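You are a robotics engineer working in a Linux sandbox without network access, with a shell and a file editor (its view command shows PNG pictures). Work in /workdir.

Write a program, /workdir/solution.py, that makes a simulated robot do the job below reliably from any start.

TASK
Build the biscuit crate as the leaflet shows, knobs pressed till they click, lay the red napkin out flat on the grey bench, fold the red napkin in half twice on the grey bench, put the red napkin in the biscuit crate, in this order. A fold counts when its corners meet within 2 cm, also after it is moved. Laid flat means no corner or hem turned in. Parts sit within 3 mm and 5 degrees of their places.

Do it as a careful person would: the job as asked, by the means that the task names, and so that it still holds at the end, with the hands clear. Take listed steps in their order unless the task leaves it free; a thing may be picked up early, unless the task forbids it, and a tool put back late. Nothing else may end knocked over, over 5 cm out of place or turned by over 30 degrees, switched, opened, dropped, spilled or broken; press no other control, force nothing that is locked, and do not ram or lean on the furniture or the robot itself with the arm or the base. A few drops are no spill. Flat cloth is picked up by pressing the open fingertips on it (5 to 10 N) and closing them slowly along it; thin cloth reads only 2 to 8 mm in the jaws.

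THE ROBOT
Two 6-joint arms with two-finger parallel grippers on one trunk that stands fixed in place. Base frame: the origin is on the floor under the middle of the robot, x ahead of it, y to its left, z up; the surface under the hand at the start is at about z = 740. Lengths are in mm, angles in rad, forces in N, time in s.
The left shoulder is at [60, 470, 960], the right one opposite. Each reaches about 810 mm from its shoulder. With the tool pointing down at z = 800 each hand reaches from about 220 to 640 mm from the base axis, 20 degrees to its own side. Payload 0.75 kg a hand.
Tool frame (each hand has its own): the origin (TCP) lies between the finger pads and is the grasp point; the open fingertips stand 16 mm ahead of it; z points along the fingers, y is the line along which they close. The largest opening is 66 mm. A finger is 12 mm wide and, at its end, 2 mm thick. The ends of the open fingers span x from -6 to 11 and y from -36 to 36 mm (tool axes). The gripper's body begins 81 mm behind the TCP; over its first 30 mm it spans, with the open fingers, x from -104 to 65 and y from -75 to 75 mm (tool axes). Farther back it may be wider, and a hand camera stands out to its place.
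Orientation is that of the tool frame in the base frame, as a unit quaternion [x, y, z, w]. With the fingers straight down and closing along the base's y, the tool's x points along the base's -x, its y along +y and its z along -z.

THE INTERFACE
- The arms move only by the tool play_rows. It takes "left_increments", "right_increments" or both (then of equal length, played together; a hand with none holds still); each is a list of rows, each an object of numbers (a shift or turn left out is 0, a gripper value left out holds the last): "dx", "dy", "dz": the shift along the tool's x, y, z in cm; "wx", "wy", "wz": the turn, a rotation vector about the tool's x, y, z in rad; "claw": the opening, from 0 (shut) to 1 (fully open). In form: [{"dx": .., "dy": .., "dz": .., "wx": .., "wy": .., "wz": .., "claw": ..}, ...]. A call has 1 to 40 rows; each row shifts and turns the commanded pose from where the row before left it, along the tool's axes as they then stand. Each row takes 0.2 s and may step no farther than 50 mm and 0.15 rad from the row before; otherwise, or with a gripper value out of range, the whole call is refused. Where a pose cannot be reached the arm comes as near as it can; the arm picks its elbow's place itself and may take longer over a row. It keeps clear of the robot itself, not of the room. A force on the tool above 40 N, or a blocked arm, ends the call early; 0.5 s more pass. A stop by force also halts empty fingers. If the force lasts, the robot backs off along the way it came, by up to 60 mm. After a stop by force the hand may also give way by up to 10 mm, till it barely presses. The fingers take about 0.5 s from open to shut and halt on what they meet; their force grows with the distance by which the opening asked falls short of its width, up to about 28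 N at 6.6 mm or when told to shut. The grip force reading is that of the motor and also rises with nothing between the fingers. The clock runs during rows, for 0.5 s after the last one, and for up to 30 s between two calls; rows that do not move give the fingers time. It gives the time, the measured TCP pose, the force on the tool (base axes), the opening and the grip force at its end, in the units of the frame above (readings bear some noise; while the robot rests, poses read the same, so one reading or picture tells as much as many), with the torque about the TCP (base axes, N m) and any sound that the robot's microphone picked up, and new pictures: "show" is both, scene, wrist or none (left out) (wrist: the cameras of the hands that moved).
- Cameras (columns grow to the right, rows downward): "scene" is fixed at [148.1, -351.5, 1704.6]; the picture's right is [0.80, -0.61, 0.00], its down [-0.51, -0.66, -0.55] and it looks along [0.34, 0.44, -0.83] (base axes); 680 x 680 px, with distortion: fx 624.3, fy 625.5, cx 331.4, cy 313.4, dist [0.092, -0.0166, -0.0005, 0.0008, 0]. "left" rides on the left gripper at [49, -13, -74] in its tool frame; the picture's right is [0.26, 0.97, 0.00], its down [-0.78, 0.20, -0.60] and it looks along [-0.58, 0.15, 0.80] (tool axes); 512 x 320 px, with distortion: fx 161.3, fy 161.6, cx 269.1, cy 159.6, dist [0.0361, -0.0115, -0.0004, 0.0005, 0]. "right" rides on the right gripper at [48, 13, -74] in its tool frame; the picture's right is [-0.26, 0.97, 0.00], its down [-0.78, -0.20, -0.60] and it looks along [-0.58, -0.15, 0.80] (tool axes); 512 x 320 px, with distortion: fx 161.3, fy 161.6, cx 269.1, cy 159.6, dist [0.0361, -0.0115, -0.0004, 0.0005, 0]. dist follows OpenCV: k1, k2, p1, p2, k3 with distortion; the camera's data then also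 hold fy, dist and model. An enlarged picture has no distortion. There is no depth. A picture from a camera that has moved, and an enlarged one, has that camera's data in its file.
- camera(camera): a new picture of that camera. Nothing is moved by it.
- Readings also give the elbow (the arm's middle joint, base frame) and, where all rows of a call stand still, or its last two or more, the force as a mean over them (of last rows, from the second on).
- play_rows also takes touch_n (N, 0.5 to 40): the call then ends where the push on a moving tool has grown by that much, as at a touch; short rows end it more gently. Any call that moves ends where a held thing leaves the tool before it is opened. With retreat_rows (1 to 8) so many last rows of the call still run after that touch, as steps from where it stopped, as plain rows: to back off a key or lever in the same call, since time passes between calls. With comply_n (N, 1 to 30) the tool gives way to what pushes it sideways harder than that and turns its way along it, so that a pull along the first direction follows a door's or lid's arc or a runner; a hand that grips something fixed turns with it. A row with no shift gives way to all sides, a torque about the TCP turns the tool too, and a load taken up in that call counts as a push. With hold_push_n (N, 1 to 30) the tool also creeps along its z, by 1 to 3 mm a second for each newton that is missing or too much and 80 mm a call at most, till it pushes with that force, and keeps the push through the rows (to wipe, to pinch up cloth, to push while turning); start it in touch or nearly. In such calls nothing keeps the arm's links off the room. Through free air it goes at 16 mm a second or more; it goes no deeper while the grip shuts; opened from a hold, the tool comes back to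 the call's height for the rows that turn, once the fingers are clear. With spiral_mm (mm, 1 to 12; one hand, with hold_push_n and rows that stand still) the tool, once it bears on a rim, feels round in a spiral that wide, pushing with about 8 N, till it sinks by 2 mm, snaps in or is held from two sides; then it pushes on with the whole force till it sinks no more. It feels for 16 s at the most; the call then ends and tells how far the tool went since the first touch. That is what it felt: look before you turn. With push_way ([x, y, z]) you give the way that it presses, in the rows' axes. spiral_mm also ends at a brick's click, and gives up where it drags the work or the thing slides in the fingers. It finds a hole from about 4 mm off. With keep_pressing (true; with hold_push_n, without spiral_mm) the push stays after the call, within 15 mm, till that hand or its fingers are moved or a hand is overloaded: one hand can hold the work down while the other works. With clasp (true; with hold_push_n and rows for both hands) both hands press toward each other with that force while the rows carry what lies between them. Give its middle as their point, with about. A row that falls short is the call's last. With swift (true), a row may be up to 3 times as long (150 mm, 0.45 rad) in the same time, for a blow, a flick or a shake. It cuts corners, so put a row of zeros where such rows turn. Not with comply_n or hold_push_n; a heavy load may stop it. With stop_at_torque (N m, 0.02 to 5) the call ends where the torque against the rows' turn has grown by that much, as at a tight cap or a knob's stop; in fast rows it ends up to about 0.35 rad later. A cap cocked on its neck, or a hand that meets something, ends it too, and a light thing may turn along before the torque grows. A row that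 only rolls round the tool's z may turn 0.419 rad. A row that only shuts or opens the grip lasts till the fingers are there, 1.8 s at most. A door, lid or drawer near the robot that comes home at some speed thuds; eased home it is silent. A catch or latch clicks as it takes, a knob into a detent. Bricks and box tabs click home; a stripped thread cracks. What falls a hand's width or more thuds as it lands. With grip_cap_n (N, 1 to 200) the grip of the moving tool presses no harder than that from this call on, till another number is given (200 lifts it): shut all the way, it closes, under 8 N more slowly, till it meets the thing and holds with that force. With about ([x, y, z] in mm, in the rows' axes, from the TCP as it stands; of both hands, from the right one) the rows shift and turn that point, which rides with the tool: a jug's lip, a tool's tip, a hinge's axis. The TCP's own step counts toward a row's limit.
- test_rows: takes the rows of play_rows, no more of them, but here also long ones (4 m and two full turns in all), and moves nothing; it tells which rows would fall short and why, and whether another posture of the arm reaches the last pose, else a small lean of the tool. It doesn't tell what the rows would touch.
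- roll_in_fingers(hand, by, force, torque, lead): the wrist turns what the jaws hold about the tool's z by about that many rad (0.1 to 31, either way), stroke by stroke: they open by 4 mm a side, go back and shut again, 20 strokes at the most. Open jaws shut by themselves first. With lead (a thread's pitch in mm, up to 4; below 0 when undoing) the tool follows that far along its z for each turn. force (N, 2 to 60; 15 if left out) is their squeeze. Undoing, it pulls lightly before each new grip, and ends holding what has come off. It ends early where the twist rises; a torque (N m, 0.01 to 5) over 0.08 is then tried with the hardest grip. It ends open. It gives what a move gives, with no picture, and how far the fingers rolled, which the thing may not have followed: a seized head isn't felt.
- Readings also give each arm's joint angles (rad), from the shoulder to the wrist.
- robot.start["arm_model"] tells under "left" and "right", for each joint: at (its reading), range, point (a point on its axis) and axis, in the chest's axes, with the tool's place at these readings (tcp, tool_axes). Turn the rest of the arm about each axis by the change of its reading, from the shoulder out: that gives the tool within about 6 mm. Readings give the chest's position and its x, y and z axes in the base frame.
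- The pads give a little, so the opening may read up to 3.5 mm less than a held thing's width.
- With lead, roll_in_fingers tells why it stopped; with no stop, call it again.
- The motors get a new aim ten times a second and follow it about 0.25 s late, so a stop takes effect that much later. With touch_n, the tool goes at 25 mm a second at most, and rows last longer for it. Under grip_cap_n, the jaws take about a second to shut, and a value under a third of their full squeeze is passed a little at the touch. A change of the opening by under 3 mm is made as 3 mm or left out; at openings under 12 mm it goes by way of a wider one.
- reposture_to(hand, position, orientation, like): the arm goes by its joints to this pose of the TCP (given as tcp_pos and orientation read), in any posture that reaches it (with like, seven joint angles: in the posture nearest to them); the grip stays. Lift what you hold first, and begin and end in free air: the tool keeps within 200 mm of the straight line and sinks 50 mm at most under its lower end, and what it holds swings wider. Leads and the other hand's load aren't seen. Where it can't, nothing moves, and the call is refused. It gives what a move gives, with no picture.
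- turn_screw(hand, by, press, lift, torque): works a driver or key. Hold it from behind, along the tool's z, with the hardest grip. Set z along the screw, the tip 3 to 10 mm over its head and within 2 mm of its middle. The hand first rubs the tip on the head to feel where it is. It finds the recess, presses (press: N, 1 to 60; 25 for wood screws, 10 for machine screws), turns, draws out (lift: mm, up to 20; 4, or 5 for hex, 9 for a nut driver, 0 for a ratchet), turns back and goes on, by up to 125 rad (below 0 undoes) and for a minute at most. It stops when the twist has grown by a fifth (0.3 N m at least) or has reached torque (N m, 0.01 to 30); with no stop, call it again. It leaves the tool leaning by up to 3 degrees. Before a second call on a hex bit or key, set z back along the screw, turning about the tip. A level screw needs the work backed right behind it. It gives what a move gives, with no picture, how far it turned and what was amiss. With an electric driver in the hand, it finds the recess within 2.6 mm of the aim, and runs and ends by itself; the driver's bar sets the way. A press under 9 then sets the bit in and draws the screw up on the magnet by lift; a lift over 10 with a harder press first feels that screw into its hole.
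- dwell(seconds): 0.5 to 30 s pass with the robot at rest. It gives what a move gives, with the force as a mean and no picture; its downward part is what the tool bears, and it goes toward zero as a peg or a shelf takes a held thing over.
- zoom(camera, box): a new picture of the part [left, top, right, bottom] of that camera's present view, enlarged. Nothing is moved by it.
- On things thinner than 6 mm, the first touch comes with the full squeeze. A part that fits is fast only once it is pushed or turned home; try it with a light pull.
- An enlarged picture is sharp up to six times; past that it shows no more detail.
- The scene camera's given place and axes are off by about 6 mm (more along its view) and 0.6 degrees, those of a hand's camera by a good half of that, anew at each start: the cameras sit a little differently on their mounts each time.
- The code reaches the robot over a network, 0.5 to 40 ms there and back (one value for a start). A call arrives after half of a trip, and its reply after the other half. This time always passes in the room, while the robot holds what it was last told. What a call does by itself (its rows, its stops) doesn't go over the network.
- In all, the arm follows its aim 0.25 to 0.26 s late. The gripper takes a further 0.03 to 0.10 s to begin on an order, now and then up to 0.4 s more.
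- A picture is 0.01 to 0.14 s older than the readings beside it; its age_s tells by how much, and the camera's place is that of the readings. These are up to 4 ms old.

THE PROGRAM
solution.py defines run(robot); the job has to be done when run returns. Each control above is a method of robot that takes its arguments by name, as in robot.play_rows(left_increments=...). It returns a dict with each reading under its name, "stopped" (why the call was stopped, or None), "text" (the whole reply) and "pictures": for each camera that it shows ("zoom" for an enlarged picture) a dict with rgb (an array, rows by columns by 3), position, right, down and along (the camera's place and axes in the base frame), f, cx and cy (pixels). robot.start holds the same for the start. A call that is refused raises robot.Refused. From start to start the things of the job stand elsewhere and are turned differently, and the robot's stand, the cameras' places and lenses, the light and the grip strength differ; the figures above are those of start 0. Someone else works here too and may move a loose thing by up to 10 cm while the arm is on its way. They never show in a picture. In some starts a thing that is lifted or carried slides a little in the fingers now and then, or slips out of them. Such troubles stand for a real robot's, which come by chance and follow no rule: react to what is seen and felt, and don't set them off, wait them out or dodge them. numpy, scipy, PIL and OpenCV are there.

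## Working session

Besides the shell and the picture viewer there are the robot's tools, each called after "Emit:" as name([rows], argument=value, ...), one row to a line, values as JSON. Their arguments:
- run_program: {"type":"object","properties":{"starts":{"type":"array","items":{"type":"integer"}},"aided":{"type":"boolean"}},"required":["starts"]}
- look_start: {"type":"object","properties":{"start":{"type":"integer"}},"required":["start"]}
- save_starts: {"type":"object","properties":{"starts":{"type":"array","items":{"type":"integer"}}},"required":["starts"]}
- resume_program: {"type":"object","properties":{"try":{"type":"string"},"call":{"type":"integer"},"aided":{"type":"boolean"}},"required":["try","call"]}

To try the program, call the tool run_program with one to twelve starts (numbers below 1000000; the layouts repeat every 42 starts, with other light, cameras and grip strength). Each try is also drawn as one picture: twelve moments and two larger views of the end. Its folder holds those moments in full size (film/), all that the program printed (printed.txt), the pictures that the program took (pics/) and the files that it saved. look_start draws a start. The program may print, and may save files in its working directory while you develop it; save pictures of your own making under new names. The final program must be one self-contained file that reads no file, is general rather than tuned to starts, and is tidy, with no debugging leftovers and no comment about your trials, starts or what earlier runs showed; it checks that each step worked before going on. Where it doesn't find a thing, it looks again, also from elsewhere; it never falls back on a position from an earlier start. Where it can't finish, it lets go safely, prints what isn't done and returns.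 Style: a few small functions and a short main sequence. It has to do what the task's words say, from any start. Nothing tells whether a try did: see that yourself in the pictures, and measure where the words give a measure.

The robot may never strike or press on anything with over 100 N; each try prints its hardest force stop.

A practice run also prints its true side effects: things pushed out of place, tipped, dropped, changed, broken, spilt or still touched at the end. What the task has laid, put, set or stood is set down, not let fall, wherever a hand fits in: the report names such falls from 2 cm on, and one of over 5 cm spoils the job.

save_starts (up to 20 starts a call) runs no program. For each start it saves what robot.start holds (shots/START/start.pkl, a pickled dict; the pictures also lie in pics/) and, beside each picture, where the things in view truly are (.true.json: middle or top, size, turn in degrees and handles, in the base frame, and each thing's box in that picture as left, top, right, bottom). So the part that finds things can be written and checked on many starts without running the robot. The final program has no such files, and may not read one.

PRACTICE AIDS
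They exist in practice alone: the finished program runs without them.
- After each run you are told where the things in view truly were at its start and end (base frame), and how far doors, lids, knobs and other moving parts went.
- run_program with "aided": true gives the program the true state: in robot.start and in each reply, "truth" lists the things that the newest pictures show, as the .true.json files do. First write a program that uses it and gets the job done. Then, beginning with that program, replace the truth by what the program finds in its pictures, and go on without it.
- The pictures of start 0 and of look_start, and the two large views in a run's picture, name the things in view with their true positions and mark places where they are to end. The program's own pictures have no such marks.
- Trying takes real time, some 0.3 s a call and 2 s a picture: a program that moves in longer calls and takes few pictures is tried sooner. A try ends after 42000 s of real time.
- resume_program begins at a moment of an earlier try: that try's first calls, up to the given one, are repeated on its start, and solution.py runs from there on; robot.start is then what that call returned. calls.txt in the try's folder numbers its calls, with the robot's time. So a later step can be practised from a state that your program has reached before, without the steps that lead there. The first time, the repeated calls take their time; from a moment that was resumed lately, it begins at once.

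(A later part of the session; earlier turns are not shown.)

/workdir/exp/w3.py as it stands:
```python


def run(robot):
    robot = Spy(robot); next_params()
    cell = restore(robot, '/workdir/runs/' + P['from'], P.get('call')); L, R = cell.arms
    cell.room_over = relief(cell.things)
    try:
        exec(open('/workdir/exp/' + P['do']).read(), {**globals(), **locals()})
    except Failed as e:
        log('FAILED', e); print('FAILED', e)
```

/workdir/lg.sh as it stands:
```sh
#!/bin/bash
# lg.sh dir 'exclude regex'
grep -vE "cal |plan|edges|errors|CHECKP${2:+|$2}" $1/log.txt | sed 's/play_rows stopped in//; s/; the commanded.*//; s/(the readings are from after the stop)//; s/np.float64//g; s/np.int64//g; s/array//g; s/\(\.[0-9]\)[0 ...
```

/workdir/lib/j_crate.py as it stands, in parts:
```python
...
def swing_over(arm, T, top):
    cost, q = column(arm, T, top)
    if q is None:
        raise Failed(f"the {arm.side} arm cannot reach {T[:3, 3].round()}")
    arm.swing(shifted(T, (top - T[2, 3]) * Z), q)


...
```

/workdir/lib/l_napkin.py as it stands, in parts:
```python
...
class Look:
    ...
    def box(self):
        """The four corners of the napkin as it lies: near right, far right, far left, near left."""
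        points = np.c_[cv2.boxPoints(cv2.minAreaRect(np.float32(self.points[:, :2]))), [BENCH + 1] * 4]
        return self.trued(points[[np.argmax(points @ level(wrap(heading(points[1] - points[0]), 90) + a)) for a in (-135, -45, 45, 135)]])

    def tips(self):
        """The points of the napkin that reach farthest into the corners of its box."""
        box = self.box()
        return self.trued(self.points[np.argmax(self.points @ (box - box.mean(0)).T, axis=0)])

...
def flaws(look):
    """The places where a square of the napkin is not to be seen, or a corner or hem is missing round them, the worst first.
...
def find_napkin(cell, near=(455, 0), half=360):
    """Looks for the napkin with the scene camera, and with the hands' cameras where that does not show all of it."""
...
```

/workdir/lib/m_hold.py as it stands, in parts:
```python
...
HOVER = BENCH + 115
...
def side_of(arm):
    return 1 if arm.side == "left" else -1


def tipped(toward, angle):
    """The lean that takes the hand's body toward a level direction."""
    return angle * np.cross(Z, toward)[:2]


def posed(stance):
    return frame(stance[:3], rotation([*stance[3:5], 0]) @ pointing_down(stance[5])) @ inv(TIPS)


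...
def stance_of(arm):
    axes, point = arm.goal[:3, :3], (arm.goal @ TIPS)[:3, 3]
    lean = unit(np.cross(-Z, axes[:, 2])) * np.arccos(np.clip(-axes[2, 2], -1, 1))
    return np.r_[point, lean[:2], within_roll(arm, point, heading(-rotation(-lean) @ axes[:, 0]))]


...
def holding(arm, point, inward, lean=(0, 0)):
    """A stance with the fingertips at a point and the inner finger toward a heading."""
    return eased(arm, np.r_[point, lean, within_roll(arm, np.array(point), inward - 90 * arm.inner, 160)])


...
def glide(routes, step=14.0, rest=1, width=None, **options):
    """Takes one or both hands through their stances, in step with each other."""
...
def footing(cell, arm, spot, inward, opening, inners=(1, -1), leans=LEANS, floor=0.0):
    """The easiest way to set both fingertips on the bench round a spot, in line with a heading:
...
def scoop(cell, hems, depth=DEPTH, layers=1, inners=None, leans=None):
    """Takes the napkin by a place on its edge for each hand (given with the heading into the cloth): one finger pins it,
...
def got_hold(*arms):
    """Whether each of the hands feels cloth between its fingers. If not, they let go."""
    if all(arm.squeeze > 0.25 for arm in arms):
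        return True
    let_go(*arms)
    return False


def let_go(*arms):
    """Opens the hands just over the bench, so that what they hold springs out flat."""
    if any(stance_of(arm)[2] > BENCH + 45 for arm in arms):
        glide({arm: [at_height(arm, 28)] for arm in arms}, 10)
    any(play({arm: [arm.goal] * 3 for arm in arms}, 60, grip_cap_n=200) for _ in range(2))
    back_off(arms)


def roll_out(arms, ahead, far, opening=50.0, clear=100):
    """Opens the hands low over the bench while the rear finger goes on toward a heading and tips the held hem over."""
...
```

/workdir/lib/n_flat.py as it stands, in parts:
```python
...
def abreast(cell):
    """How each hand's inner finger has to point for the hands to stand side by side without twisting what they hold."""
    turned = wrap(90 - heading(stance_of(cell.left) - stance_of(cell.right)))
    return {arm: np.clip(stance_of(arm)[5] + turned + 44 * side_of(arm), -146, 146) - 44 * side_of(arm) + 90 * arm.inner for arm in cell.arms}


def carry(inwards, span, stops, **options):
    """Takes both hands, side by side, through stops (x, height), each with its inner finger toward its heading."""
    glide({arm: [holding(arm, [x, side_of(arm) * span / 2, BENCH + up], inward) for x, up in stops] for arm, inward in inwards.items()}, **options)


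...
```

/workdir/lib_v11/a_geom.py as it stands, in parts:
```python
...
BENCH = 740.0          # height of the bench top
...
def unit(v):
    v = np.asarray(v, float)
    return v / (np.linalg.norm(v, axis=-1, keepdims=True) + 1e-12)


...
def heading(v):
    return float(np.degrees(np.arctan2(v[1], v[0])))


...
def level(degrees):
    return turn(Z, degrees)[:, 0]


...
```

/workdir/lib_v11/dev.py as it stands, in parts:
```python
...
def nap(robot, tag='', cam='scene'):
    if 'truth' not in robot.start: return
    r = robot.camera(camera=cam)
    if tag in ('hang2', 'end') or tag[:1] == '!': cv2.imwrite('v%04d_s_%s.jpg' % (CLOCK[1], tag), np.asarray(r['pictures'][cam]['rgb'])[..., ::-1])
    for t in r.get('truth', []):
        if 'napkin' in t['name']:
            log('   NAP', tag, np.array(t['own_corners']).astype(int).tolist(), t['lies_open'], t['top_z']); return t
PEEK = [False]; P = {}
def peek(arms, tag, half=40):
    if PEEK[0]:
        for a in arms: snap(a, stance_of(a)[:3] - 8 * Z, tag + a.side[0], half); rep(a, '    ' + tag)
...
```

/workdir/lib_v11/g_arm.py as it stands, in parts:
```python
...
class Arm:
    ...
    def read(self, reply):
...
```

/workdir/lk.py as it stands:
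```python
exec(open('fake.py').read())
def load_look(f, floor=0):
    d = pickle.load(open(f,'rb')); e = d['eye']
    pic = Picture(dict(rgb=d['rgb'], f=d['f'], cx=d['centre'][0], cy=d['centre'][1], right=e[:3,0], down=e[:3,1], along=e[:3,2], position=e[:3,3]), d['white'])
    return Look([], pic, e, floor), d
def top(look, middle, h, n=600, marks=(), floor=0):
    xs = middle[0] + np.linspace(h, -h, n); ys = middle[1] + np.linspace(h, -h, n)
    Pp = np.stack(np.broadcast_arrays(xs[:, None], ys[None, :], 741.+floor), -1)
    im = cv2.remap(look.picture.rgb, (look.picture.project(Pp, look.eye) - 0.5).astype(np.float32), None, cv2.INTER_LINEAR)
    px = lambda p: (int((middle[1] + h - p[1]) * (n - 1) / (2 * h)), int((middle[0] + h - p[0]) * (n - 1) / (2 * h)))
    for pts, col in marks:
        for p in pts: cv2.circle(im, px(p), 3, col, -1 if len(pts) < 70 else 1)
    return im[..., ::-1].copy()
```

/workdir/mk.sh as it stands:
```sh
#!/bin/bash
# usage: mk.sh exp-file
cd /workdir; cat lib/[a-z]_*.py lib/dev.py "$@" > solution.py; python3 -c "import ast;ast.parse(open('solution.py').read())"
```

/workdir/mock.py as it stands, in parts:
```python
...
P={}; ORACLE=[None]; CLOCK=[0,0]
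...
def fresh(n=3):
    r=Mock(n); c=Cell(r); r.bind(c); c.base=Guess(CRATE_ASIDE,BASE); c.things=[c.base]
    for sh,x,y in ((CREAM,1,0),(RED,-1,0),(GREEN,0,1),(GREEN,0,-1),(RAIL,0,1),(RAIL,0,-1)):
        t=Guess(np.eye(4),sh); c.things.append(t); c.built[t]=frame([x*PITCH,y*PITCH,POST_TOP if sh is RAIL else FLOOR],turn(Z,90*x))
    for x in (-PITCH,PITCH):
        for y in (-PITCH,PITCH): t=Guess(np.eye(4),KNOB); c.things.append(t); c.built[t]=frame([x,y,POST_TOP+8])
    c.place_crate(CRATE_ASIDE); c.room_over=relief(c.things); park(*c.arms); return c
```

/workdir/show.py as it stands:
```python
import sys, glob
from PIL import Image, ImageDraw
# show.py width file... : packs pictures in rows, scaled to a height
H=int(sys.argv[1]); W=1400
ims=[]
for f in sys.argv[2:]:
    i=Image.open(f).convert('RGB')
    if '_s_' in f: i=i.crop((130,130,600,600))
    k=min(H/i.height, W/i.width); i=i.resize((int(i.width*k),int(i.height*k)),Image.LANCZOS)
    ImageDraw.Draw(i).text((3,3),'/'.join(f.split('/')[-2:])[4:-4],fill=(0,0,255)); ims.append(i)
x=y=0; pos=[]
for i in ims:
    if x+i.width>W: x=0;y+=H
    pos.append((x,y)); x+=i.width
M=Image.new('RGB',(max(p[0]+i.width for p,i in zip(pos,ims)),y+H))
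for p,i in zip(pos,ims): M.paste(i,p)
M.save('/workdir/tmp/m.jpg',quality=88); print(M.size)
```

View /workdir/tmp/m.jpg

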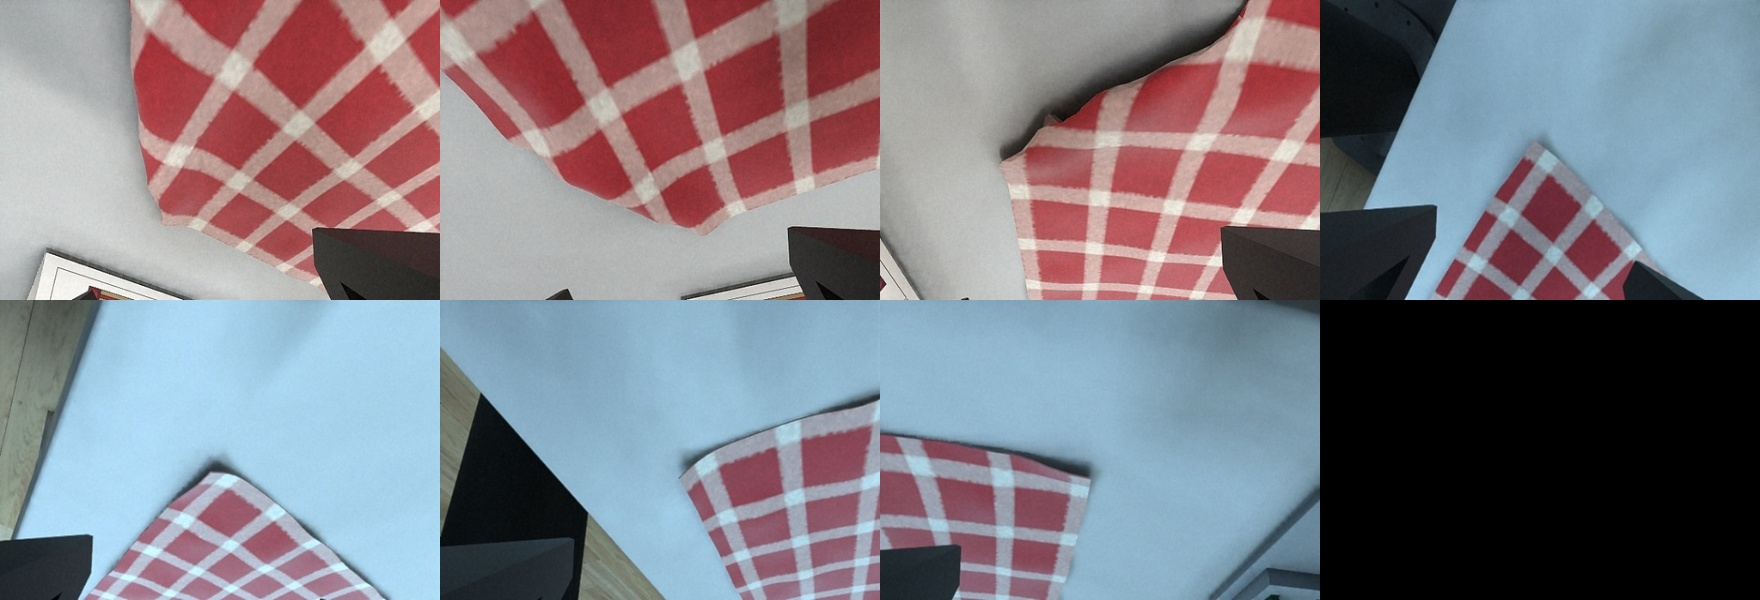

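```bash
cd /workdir && cat > exp/d_away.py <<'EOF'
PEEK[0] = True
for rnd in range(P.get('rounds', 1)):
    look = find_napkin(cell, (455, 0), 260); tips = look.tips(); box = look.box()
    nap(robot, 'round'); log('flaws', flaws(look))
    along = unit(tips[3] - tips[0]); inward = heading(along) - 90; d = P.get('depth', 30)
    if P.get('mode', 'near') == 'near':
        hems = {L: (tips[3] - P.get('inset', 29) * along, inward), R: (tips[0] + P.get('inset', 29) * along, inward)}
    else:
        hems = {L: (tips[3] + 29 * level(inward), inward - 90), R: (tips[0] + 29 * level(inward), inward + 90)}
    if not (scoop(cell, hems, d, 1, {L: 1, R: -1} if P.get('mode', 'near') == 'near' else None) and got_hold(L, R)): log('missed'); continue
    span = np.linalg.norm((stance_of(L) - stance_of(R))[:2]) + 2
    inwards = abreast(cell)
    def go(*stops, **k):
        glide({arm: [holding(arm, [x, side_of(arm) * span / 2, BENCH + up], inw, tipped(X, lean)) for x, up, lean in stops] for arm, inw in inwards.items()}, **k)
    go((330, 150, 0), (340, 345, 0), (210, 345, 0), step=24, rest=2)
    nap(robot, '!hang')
    go((210, 150, 0), (260, 80, 0), step=18)
    nap(robot, '!edge')
    go((400, 45, 0), (540, 34, P.get('lean', 0)), (P.get('end', 592), P.get('low', 24), P.get('lean', 0)), step=14)
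    peek([L, R], 'down'); nap(robot, 'down')
    if P.get('release') == 'roll': roll_out([L, R], 0, P.get('far', 28))
    else: let_go(L, R)
look = find_napkin(cell, (455, 0), 260); nap(robot, 'round'); log('flaws', flaws(look))
EOF
cat > t30.py <<'EOF'
exec(open('mock.py').read())
log=lambda *a:None
for inners in ((1,-1),(-1,1),(1,1)):
  for inw in ((0,0),(-90,90)):
    c=fresh(); L,R=c.arms
    try:
        for a,i,h in zip(c.arms,inners,inw):
            cost,st,a.inner=footing(c,a,np.array([305,side_of(a)*134,741.]),h,46,[i]); swing_over(a,posed(st),HOVER)
        inwards=abreast(c)
        for stop in ((330,150),(340,345),(210,345),(210,150),(260,80),(400,45),(540,34),(592,24)):
            carry(inwards,268,[stop])
        print(inners,inw,'ok',stance_of(L),stance_of(R))
    except Failed as e: print(inners,inw,stop,e)
EOF
python3 t30.py; echo '[{"from":"097_start10/room172.pkl","call":418,"do":"d_away.py","rounds":2,"release":"roll"}]' > tmp/params.json; ./mk.sh exp/w3.py
```

```text
(1, -1) (0, 0) ok [592.   134.   764.    -0.22  -0.36 -90.  ] [ 592.   -134.    764.      0.22   -0.36   90.  ]
(1, -1) (-90, 90) ok [ 592.    134.    764.     -0.19   -0.3  -180.  ] [ 592.   -134.    764.      0.19   -0.3   180.  ]
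(-1, 1) (0, 0) ok [592.   134.   764.    -0.19  -0.3   90.  ] [ 592.   -134.    764.      0.19   -0.3   -90.  ]
(-1, 1) (-90, 90) ok [592.   134.   764.    -0.22  -0.36  -0.  ] [ 592.   -134.    764.      0.22   -0.36    0.  ]
(1, 1) (0, 0) ok [592.   134.   764.    -0.22  -0.36 -90.  ] [ 592.   -134.    764.      0.19   -0.3   -90.  ]
(1, 1) (-90, 90) ok [ 592.    134.    764.     -0.19   -0.3  -180.  ] [ 592.   -134.    764.      0.22   -0.36    0.  ]
```

Emit:
resume_program(try="097_start10", call=418, aided=true)

```text
start 10: the program ran to its end; ended at 695 s after 44 calls; force stops 0; side effects: none; picture: runs/099_start10/film.png
truly, at the start (base frame, mm): crate base middle [442.0, 86.0, 779.0], turned -74.0 degrees; green fir side middle [481.0, 398.0, 773.0], turned -1.0 degrees; red star side middle [480.0, 363.0, 773.0], turned -1.0 degrees; cream arched side middle [479.0, 328.0, 784.0], turned -1.0 degrees; green fir side middle [479.0, 293.0, 773.0], turned -1.0 degrees; handle rail middle [483.0, 479.0, 781.0], turned -1.0 degrees; handle rail middle [482.0, 436.0, 781.0], turned -1.0 degrees; red corner knob middle [317.0, 466.0, 762.0], turned -91.0 degrees; red corner knob middle [311.0, 435.0, 759.0], turned 64.0 degrees; red corner knob middle [334.0, 359.0, 759.0], turned -72.0 degrees; red corner knob middle [289.0, 521.0, 751.0], turned 74.0 degrees; red napkin middle [438.0, -242.0, 757.0], its own corners [[389.0, -267.0, 741.0], [367.0, -227.0, 793.0], [409.0, -139.0, 741.0], [535.0, -332.0, 741.0]], 29% lying open; grey bench top [645.0, 30.0, 740.0], turned 90.0 degrees; biscuit crate top [442.0, 86.0, 749.0], turned -74.0 degrees; crate parts board middle [456.0, 383.0, 750.0], turned -91.0 degrees
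truly, at the end (base frame, mm): crate base middle [382.0, -407.0, 779.0], turned -93.0 degrees; green fir side middle [481.0, 398.0, 773.0], turned -1.0 degrees; red star side middle [480.0, 363.0, 773.0], turned -1.0 degrees; cream arched side middle [479.0, 328.0, 784.0], turned -1.0 degrees; green fir side middle [479.0, 293.0, 773.0], turned -1.0 degrees; handle rail middle [483.0, 479.0, 781.0], turned -1.0 degrees; handle rail middle [482.0, 436.0, 781.0], turned -1.0 degrees; red corner knob middle [317.0, 466.0, 762.0], turned -91.0 degrees; red corner knob middle [311.0, 435.0, 759.0], turned 64.0 degrees; red corner knob middle [334.0, 359.0, 759.0], turned -72.0 degrees; red corner knob middle [289.0, 521.0, 751.0], turned 74.0 degrees; red napkin middle [442.0, -6.0, 741.0], its own corners [[611.0, -169.0, 746.0], [274.0, -167.0, 746.0], [276.0, 160.0, 741.0], [612.0, 158.0, 741.0]], 100% lying open; grey bench top [645.0, 30.0, 740.0], turned 90.0 degrees; biscuit crate top [382.0, -407.0, 749.0], turned -93.0 degrees; crate parts board middle [456.0, 383.0, 750.0], turned -91.0 degrees
```

```bash
cd /workdir; d=$(ls -d runs/099*); ./lg.sh $d 'TRUTH|straddle'; python3 show.py 300 $(ls $d/[vp]0*.jpg | sort -t/ -k3.2)
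```

```text
   0 #0 PARAMS {'from': '097_start10/room172.pkl', 'call': 418, 'do': 'd_away.py', 'rounds': 2, 'release': 'roll'}
 636 #425    NAP round [[301, -167, 741], [594, -111, 741], [643, 140, 741], [309, 157, 749]] 0.95 754.00
 636 #425    squares 63 area 0.99
 636 #425    flat: ripple 12.47 missing 14.68
 636 #425 flaws [([ 608.2, -155.9,  741. ]), ([ 608.7, -146.8,  741. ])]
 661 #439    STOP  row 3 (left hand): the held thing left the tool
 662 #440   SCOOPED 30 [3.4, 4.1] [2.0, 2.0] [2.2, 0.6]
 662 #441     up l p [320.7 132.4 775.9] err [-1.1  2.1 -3.3] [0.4 0.3 0.2] F [-0.8  1.4 -6.3] w 2.00
 662 #442     up r p [ 317.4 -134.5  776.4] err [-1.7 -1.8 -3.2] [-0.1  0.4  0.1] F [-0.9 -0.6 -6.7] w 2.00
 667 #444    NAP !hang [[216, -164, 1103], [200, -151, 771], [207, 146, 764], [219, 157, 1101]] 0.08 1103.00
 671 #446    NAP !edge [[261, -168, 836], [220, -154, 507], [235, 146, 500], [262, 158, 835]] 0.12 836.00
 677 #448     down l p [585.4 137.7 773. ] err [-1.7  2.1 -6.7] [ 0.8  0.4 -0. ] F [-14.    9.5   2.5] w 2.00
 677 #449     down r p [ 583.5 -138.3  772.1] err [-2.8 -2.2 -7.3] [-0.5  0.6 -0. ] F [1.1 0.4 3.8] w 2.00
 677 #450    NAP down [[586, -172, 768], [274, -167, 746], [276, 160, 741], [594, 158, 772]] 0.97 775.00
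 690 #458    NAP round [[611, -169, 746], [274, -167, 746], [276, 160, 741], [612, 158, 741]] 1.00 749.00
 690 #458    squares 64 area 1.04
 690 #458    flat: ripple 12.50 missing 3.00
 690 #458 flaws []
 690 #458 missed
 695 #462    NAP round [[611, -169, 746], [274, -167, 746], [276, 160, 741], [612, 158, 741]] 1.00 749.00
 695 #462    squares 64 area 1.04
 695 #462    flat: ripple 12.49 missing 3.00
 695 #462 flaws []
(1380, 1200)
```

View /workdir/tmp/m.jpg

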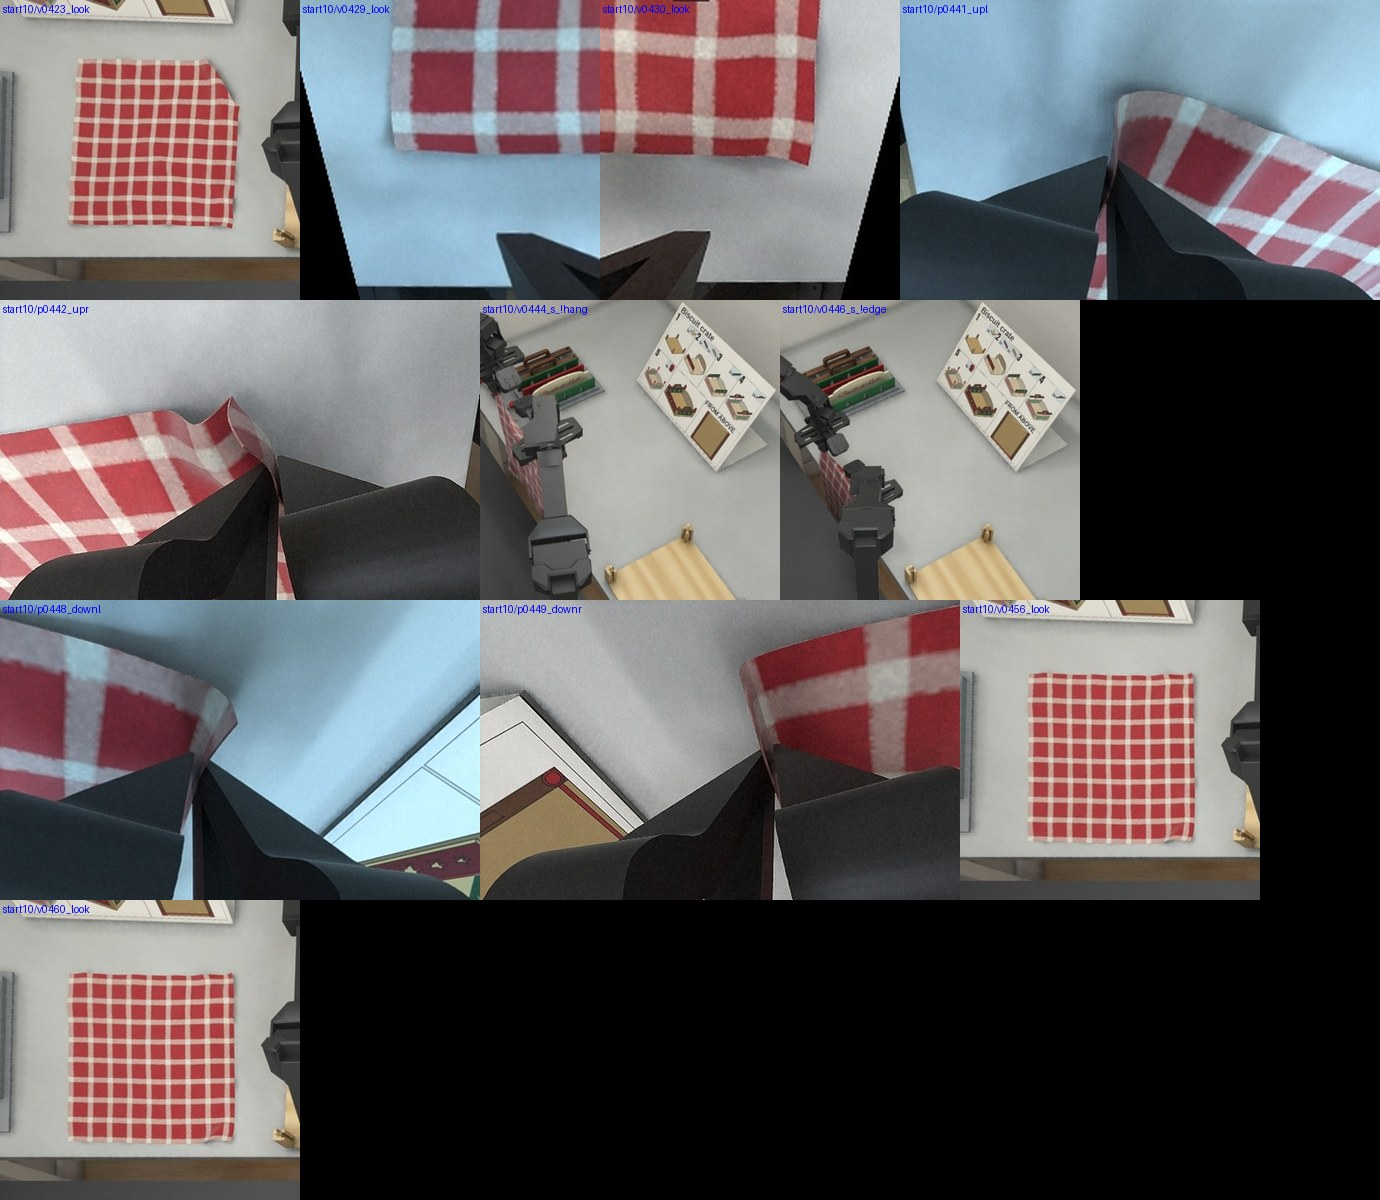

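```bash
cd /workdir && d=$(ls -d runs/085_start* | head -1); grep -n "grip_cap_n" $d/solution.py | cut -c1-170; grep -n "^def gather" -A22 $d/solution.py; for f in runs/085*/log.txt runs/097*/log.txt; do grep -B3 -E "(SCOOPED|PINCHED).*\[[^]]*[123][0-9]\.[0-9][^]]*\]$" $f | grep -vE "straddle|plan|edges" | sed 's/play_rows stopped in//; s/; the commanded.*//' | cut -c1-110; done | head -70
```

```text
1609:def gather(rises, opening, grip):
1610-    """Shuts each hand, keeping the inner finger on the cloth and the outer one, which goes most of the way, on the bench."""
1611-    starts = {arm: (tilted(arm, stance_of(arm), -rise / opening), arm.trim) for arm, rise in rises.items()}
1612-    pose = lambda arm, w: posed(moved(tilted(arm, starts[arm][0], rises[arm] / max(w, 0.55 * opening)),
1613-                                      (opening - w) / 4 * arm.inner * level(starts[arm][0][5] + 90)))
1614-    for _ in range(4):
1615-        widths = np.r_[np.arange(max(arm.width for arm in rises) - 4, 12, -4), grip, grip, grip]
1616-        for arm in rises:
1617-            arm.trim = starts[arm][1]
1618-        if play({arm: [pose(arm, w) for w in widths] for arm in rises}, widths, False):
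1619-            break
1620-        if "force" in arm.stopped:
1621-            play({arm: [arm.goal] * 4 for arm in rises}, grip, False)
1622-            break
1623-    for arm in rises:
1624-        for wider in (5, 8, 12):         # a fold that stands across the jaws tips over when it is let loose
1625-            if arm.width > grip + 3:
1626-                log('  JAM', arm.side, arm.width)
1627-                arm.grip(arm.width + wider, lead=False)
1628-                any(arm.play([arm.goal] * 4, grip, False) for _ in range(2))
1629-
1630-
1631-def scoop(cell, hems, depth=DEPTH, layers=1, inners=None, leans=None):
 560 #345    STOP  row 3 (left hand): the held thing left the tool
 562 #346   SCOOPED 34.31 [2.1] [2.1] [20.0]
--
 622 #368    STOP  row 9 (left hand): the held thing left the tool
 623 #369   JAM left 8.20
 628 #372    STOP  row 5 (left hand): the held thing left the tool
 629 #373   SCOOPED 35.86 [2.9] [1.9] [25.7]
--
 684 #399   JAM right 12.40
 687 #401   JAM right 12.40
 692 #404    STOP  row 4 (left hand): the held thing left the tool
 693 #405   SCOOPED 30.00 [2.7, 11.8] [1.7, 12.0] [26.2, 25.1]
--
1104 #559    STOP  row 10 (left hand): the held thing left the tool
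1106 #560    STOP  row 3 (left hand): the held thing left the tool
1110 #562   SCOOPED 30.75 [2.3] [2.1] [26.3]
--
1188 #598    STOP  row 6 (left hand): the held thing left the tool
1189 #599   SCOOPED 35.17 [5.0] [1.9] [25.9]
 248 #212    STOP  row 5 (left hand): the held thing left the tool
 249 #213   SCOOPED 30.00 [3.1] [2.0] [27.2]
--
 741 #477    STOP  row 11 (left hand): the held thing left the tool
 744 #479   SCOOPED 30.00 [2.0, 1.7] [2.0, 1.4] [1.7, 27.1]
 444 #305    STOP  row 6 (right hand): the held thing left the tool
 445 #306   SCOOPED 30.00 [4.3] [1.6] [29.0]
--
 596 #373   JAM right 7.00
 602 #376    STOP  row 6 (right hand): the held thing left the tool
 602 #377   SCOOPED 30.00 [3.1] [2.0] [28.6]
 225 #190    STOP  row 5 (left hand): the held thing left the tool
 226 #191   SCOOPED 30.00 [3.6] [1.8] [32.5]
 270 #230   SCOOPED 30.00 [2.3] [2.3] [19.0]
 306 #247    STOP  row 3 (left hand): the held thing left the tool
 308 #248   SCOOPED 30.00 [2.3] [2.1] [21.4]
--
 635 #418   SCOOPED 30.00 [2.1] [2.1] [19.8]
 301 #232   SCOOPED 30.00 [2.0] [2.0] [27.2]
--
 594 #394   JAM left 7.80
 599 #397    STOP  row 4 (right hand): the held thing left the tool
 600 #398   SCOOPED 30.00 [4.0, 3.2] [1.8, 2.0] [27.3, 0.8]
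  73 #99   SCOOPED 30.00 [2.4] [2.4] [33.4]
--
 328 #248    squares 64 area 1.03
 328 #248    flat: ripple 7.55 missing 3.00
 346 #256    STOP  row 9 (right hand): the held thing left the tool
 349 #258   PINCHED [3.2, 2.4] [1.6, 2.4] [33.0, 1.4]
--
 587 #392   SCOOPED 30.00 [2.4] [2.4] [30.0]
--
 632 #411   JAM right 8.00
 636 #414    STOP  row 4 (right hand): the held thing left the tool
 638 #415   SCOOPED 30.00 [2.4] [2.0] [21.7]
--
 689 #438    STOP  row 3 (left hand): the held thing left the tool
 691 #439   SCOOPED 30.00 [2.4] [2.0] [27.3]
 590 #416   JAM right 9.90
 599 #419    STOP  row 2 (right hand): the held thing left the tool
 601 #420    STOP  row 6 (right hand): the held thing left the tool
 602 #421   SCOOPED 30.00 [9.9, 7.3] [2.1, 2.1] [23.9, 1.5]
--
 786 #529   JAM left 10.40
 788 #531   JAM right 8.10
 793 #534    STOP  row 4 (right hand): the held thing left the tool
 794 #535   SCOOPED 30.00 [8.3, 3.1] [2.1, 1.6] [0.0, 24.0]
  71 #98   JAM right 7.80
  74 #100    STOP  row 4 (right hand): the held thing left the tool
  78 #102   SCOOPED 30.00 [2.0] [2.0] [31.1]
--
```

```bash
cd /workdir && cat lib/f_parts.py; wc -l runs/099_start10/calls.txt; head -3 runs/099_start10/calls.txt; for r in 088 089 090 091 092; do for d in runs/${r}_*; do echo $d; grep -E "PARAMS|gaps" $d/log.txt | cut -c1-130 | tail -8; done; done
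```

```text
# ---------------------------------------------------------------- the parts of the crate

FLOOR, POST_TOP, PEG_TOP, PITCH = 8.0, 58.6, 77.6, 115.0     # heights over the bench; grooves and pegs lie at +-PITCH


def base_shape():
    plate = np.vstack([block([-125.5, 125.5], [-125.5, 125.5], [0, FLOOR]), block([-126, 126], [-126, 126], [0.5, 7.5])])
    ribs = [slab([(a, FLOOR), (b, FLOOR), (a, POST_TOP - 4), (b, POST_TOP - 4), (a + 1.5, POST_TOP), (b - 1.5, POST_TOP)],
                 [104, 110]) for a, b in ((104, 111.6), (118.4, 126))]
    post = [block([110, 126], [110, 126], [FLOOR, POST_TOP]), *ribs, *(rib[:, [1, 0, 2]] for rib in ribs),
            lathe([(3.9, POST_TOP), (3.9, PEG_TOP - 3), (2.8, PEG_TOP)], (PITCH, PITCH))]
    return Shape("wood", [plate] + [solid @ turn(Z, 90 * k).T for k in range(4) for solid in post])


def side_shape(colour):
    arch = slab([(90 * np.cos(a), 50 + 22 * np.sin(a)) for a in np.linspace(0, np.pi, 25)], [-3, 3])
    return Shape(colour, [block([-109, 109], [-3, 3], [0, 50])] + [arch] * (colour == "cream"))


def rail_shape():
    leg = [(46.8, 8), (37.3, 8), (37.3, 32)] + [(35.5 + 11.3 * np.cos(a), 30.7 + 11.3 * np.sin(a)) for a in np.linspace(0, np.pi / 2, 5)]
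    solids = [block([-126, 126], [-11, 11], [0, 8]), block([-37.5, 37.5], [-6, 6], [32, 42])]
    return Shape("brown", solids + [slab([(s * x, z) for x, z in leg], [-6, 6]) for s in (1, -1)],
                 holes=[(np.array([s * PITCH, 0, 8]), 4.35) for s in (1, -1)])


BASE, RAIL = base_shape(), rail_shape()
RED, CREAM, GREEN = map(side_shape, ("red", "cream", "green"))
KNOB = Shape("red", [lathe([(8.8, 0), (8.8, 10.7)]), lathe([(8.8, 10.7), (11, 15.4), (11, 20), (7.8, 26), (3, 28)])])
BULB = np.array([0, 0, 17.7])            # the middle of a knob's head
RACK = Shape("grey", [block([-121, 121], [-68, 68], [0, 11.5])])
BOARD = Shape("grey", [block([-185, 135], [-75, 150], [-8, 0]), block([-100, 100], [75, 150], [0, 12])]
              + [lathe([(3, 0), (3, 8)], (-165, 37.5 + y), 8) for y in (-80, -27, 27, 80)], spacing=50)
462 runs/099_start10/calls.txt
1 2.3 s reposture_to
2 4.6 s reposture_to
3 4.6 s zoom
runs/088_start3
   0 #0 PARAMS {'from': '087_start3/step0.pkl', 'do': 'x_iron.py'}
runs/089_start3
   0 #0 PARAMS {'from': '087_start3/step0.pkl', 'do': 'x_f0.py', 'back': 6, 'up': 8, 'push': 20, 'rise': 6}
 722 #422       gaps [329, 466, 308, 331, 441, 316]
 767 #447       gaps [300, 445, 311, 326, 414, 278]
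 775 #450       gaps [51, 322, 310, 323, 315, 31]
 778 #455       gaps [4, 321, 319, 324, 322, 2]
runs/090_start3
   0 #0 PARAMS {'from': '089_start3/scooped.pkl', 'call': 457, 'do': 'x_f2.py'}
 789 #464       gaps [4, 321, 319, 324, 322, 2]
runs/091_start3
 871 #508       gaps [6, 82, 76, 83, 77, 26]
 874 #513       gaps [4, 4, 26, 2, 28, 26]
 882 #519       gaps [4, 4, 26, 2, 28, 26]
 906 #532       gaps [4, 5, 27, 2, 29, 27]
 939 #552       gaps [10, 8, 9, 18, 4, 16]
 946 #555       gaps [9, 9, 9, 18, 3, 17]
 966 #561       gaps [9, 9, 9, 17, 4, 16]
 971 #568       gaps [14, 16, 27, 19, 17, 18]
runs/092_start0
runs/092_start11
runs/092_start13
runs/092_start17
runs/092_start2
runs/092_start20
runs/092_start27
runs/092_start31
runs/092_start35
runs/092_start40
runs/092_start5
runs/092_start9
```

```bash
cd /workdir && d=runs/097_start25; ls $d/*.jpg | tail -14; python3 show.py 300 $(ls $d/[vp]0*.jpg | sort -t/ -k3.2 | tail -13)
```

```text
runs/097_start25/v0115_look.jpg
runs/097_start25/v0157_look.jpg
runs/097_start25/v0178_look.jpg
runs/097_start25/v0202_look.jpg
runs/097_start25/v0227_look.jpg
runs/097_start25/v0265_look.jpg
runs/097_start25/v0285_look.jpg
runs/097_start25/v0304_look.jpg
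runs/097_start25/v0319_s_hang2.jpg
runs/097_start25/v0326_look.jpg
runs/097_start25/v0328_look.jpg
runs/097_start25/v0355_look.jpg
runs/097_start25/v0369_look.jpg
runs/097_start25/v0396_look.jpg
(1260, 1500)
```

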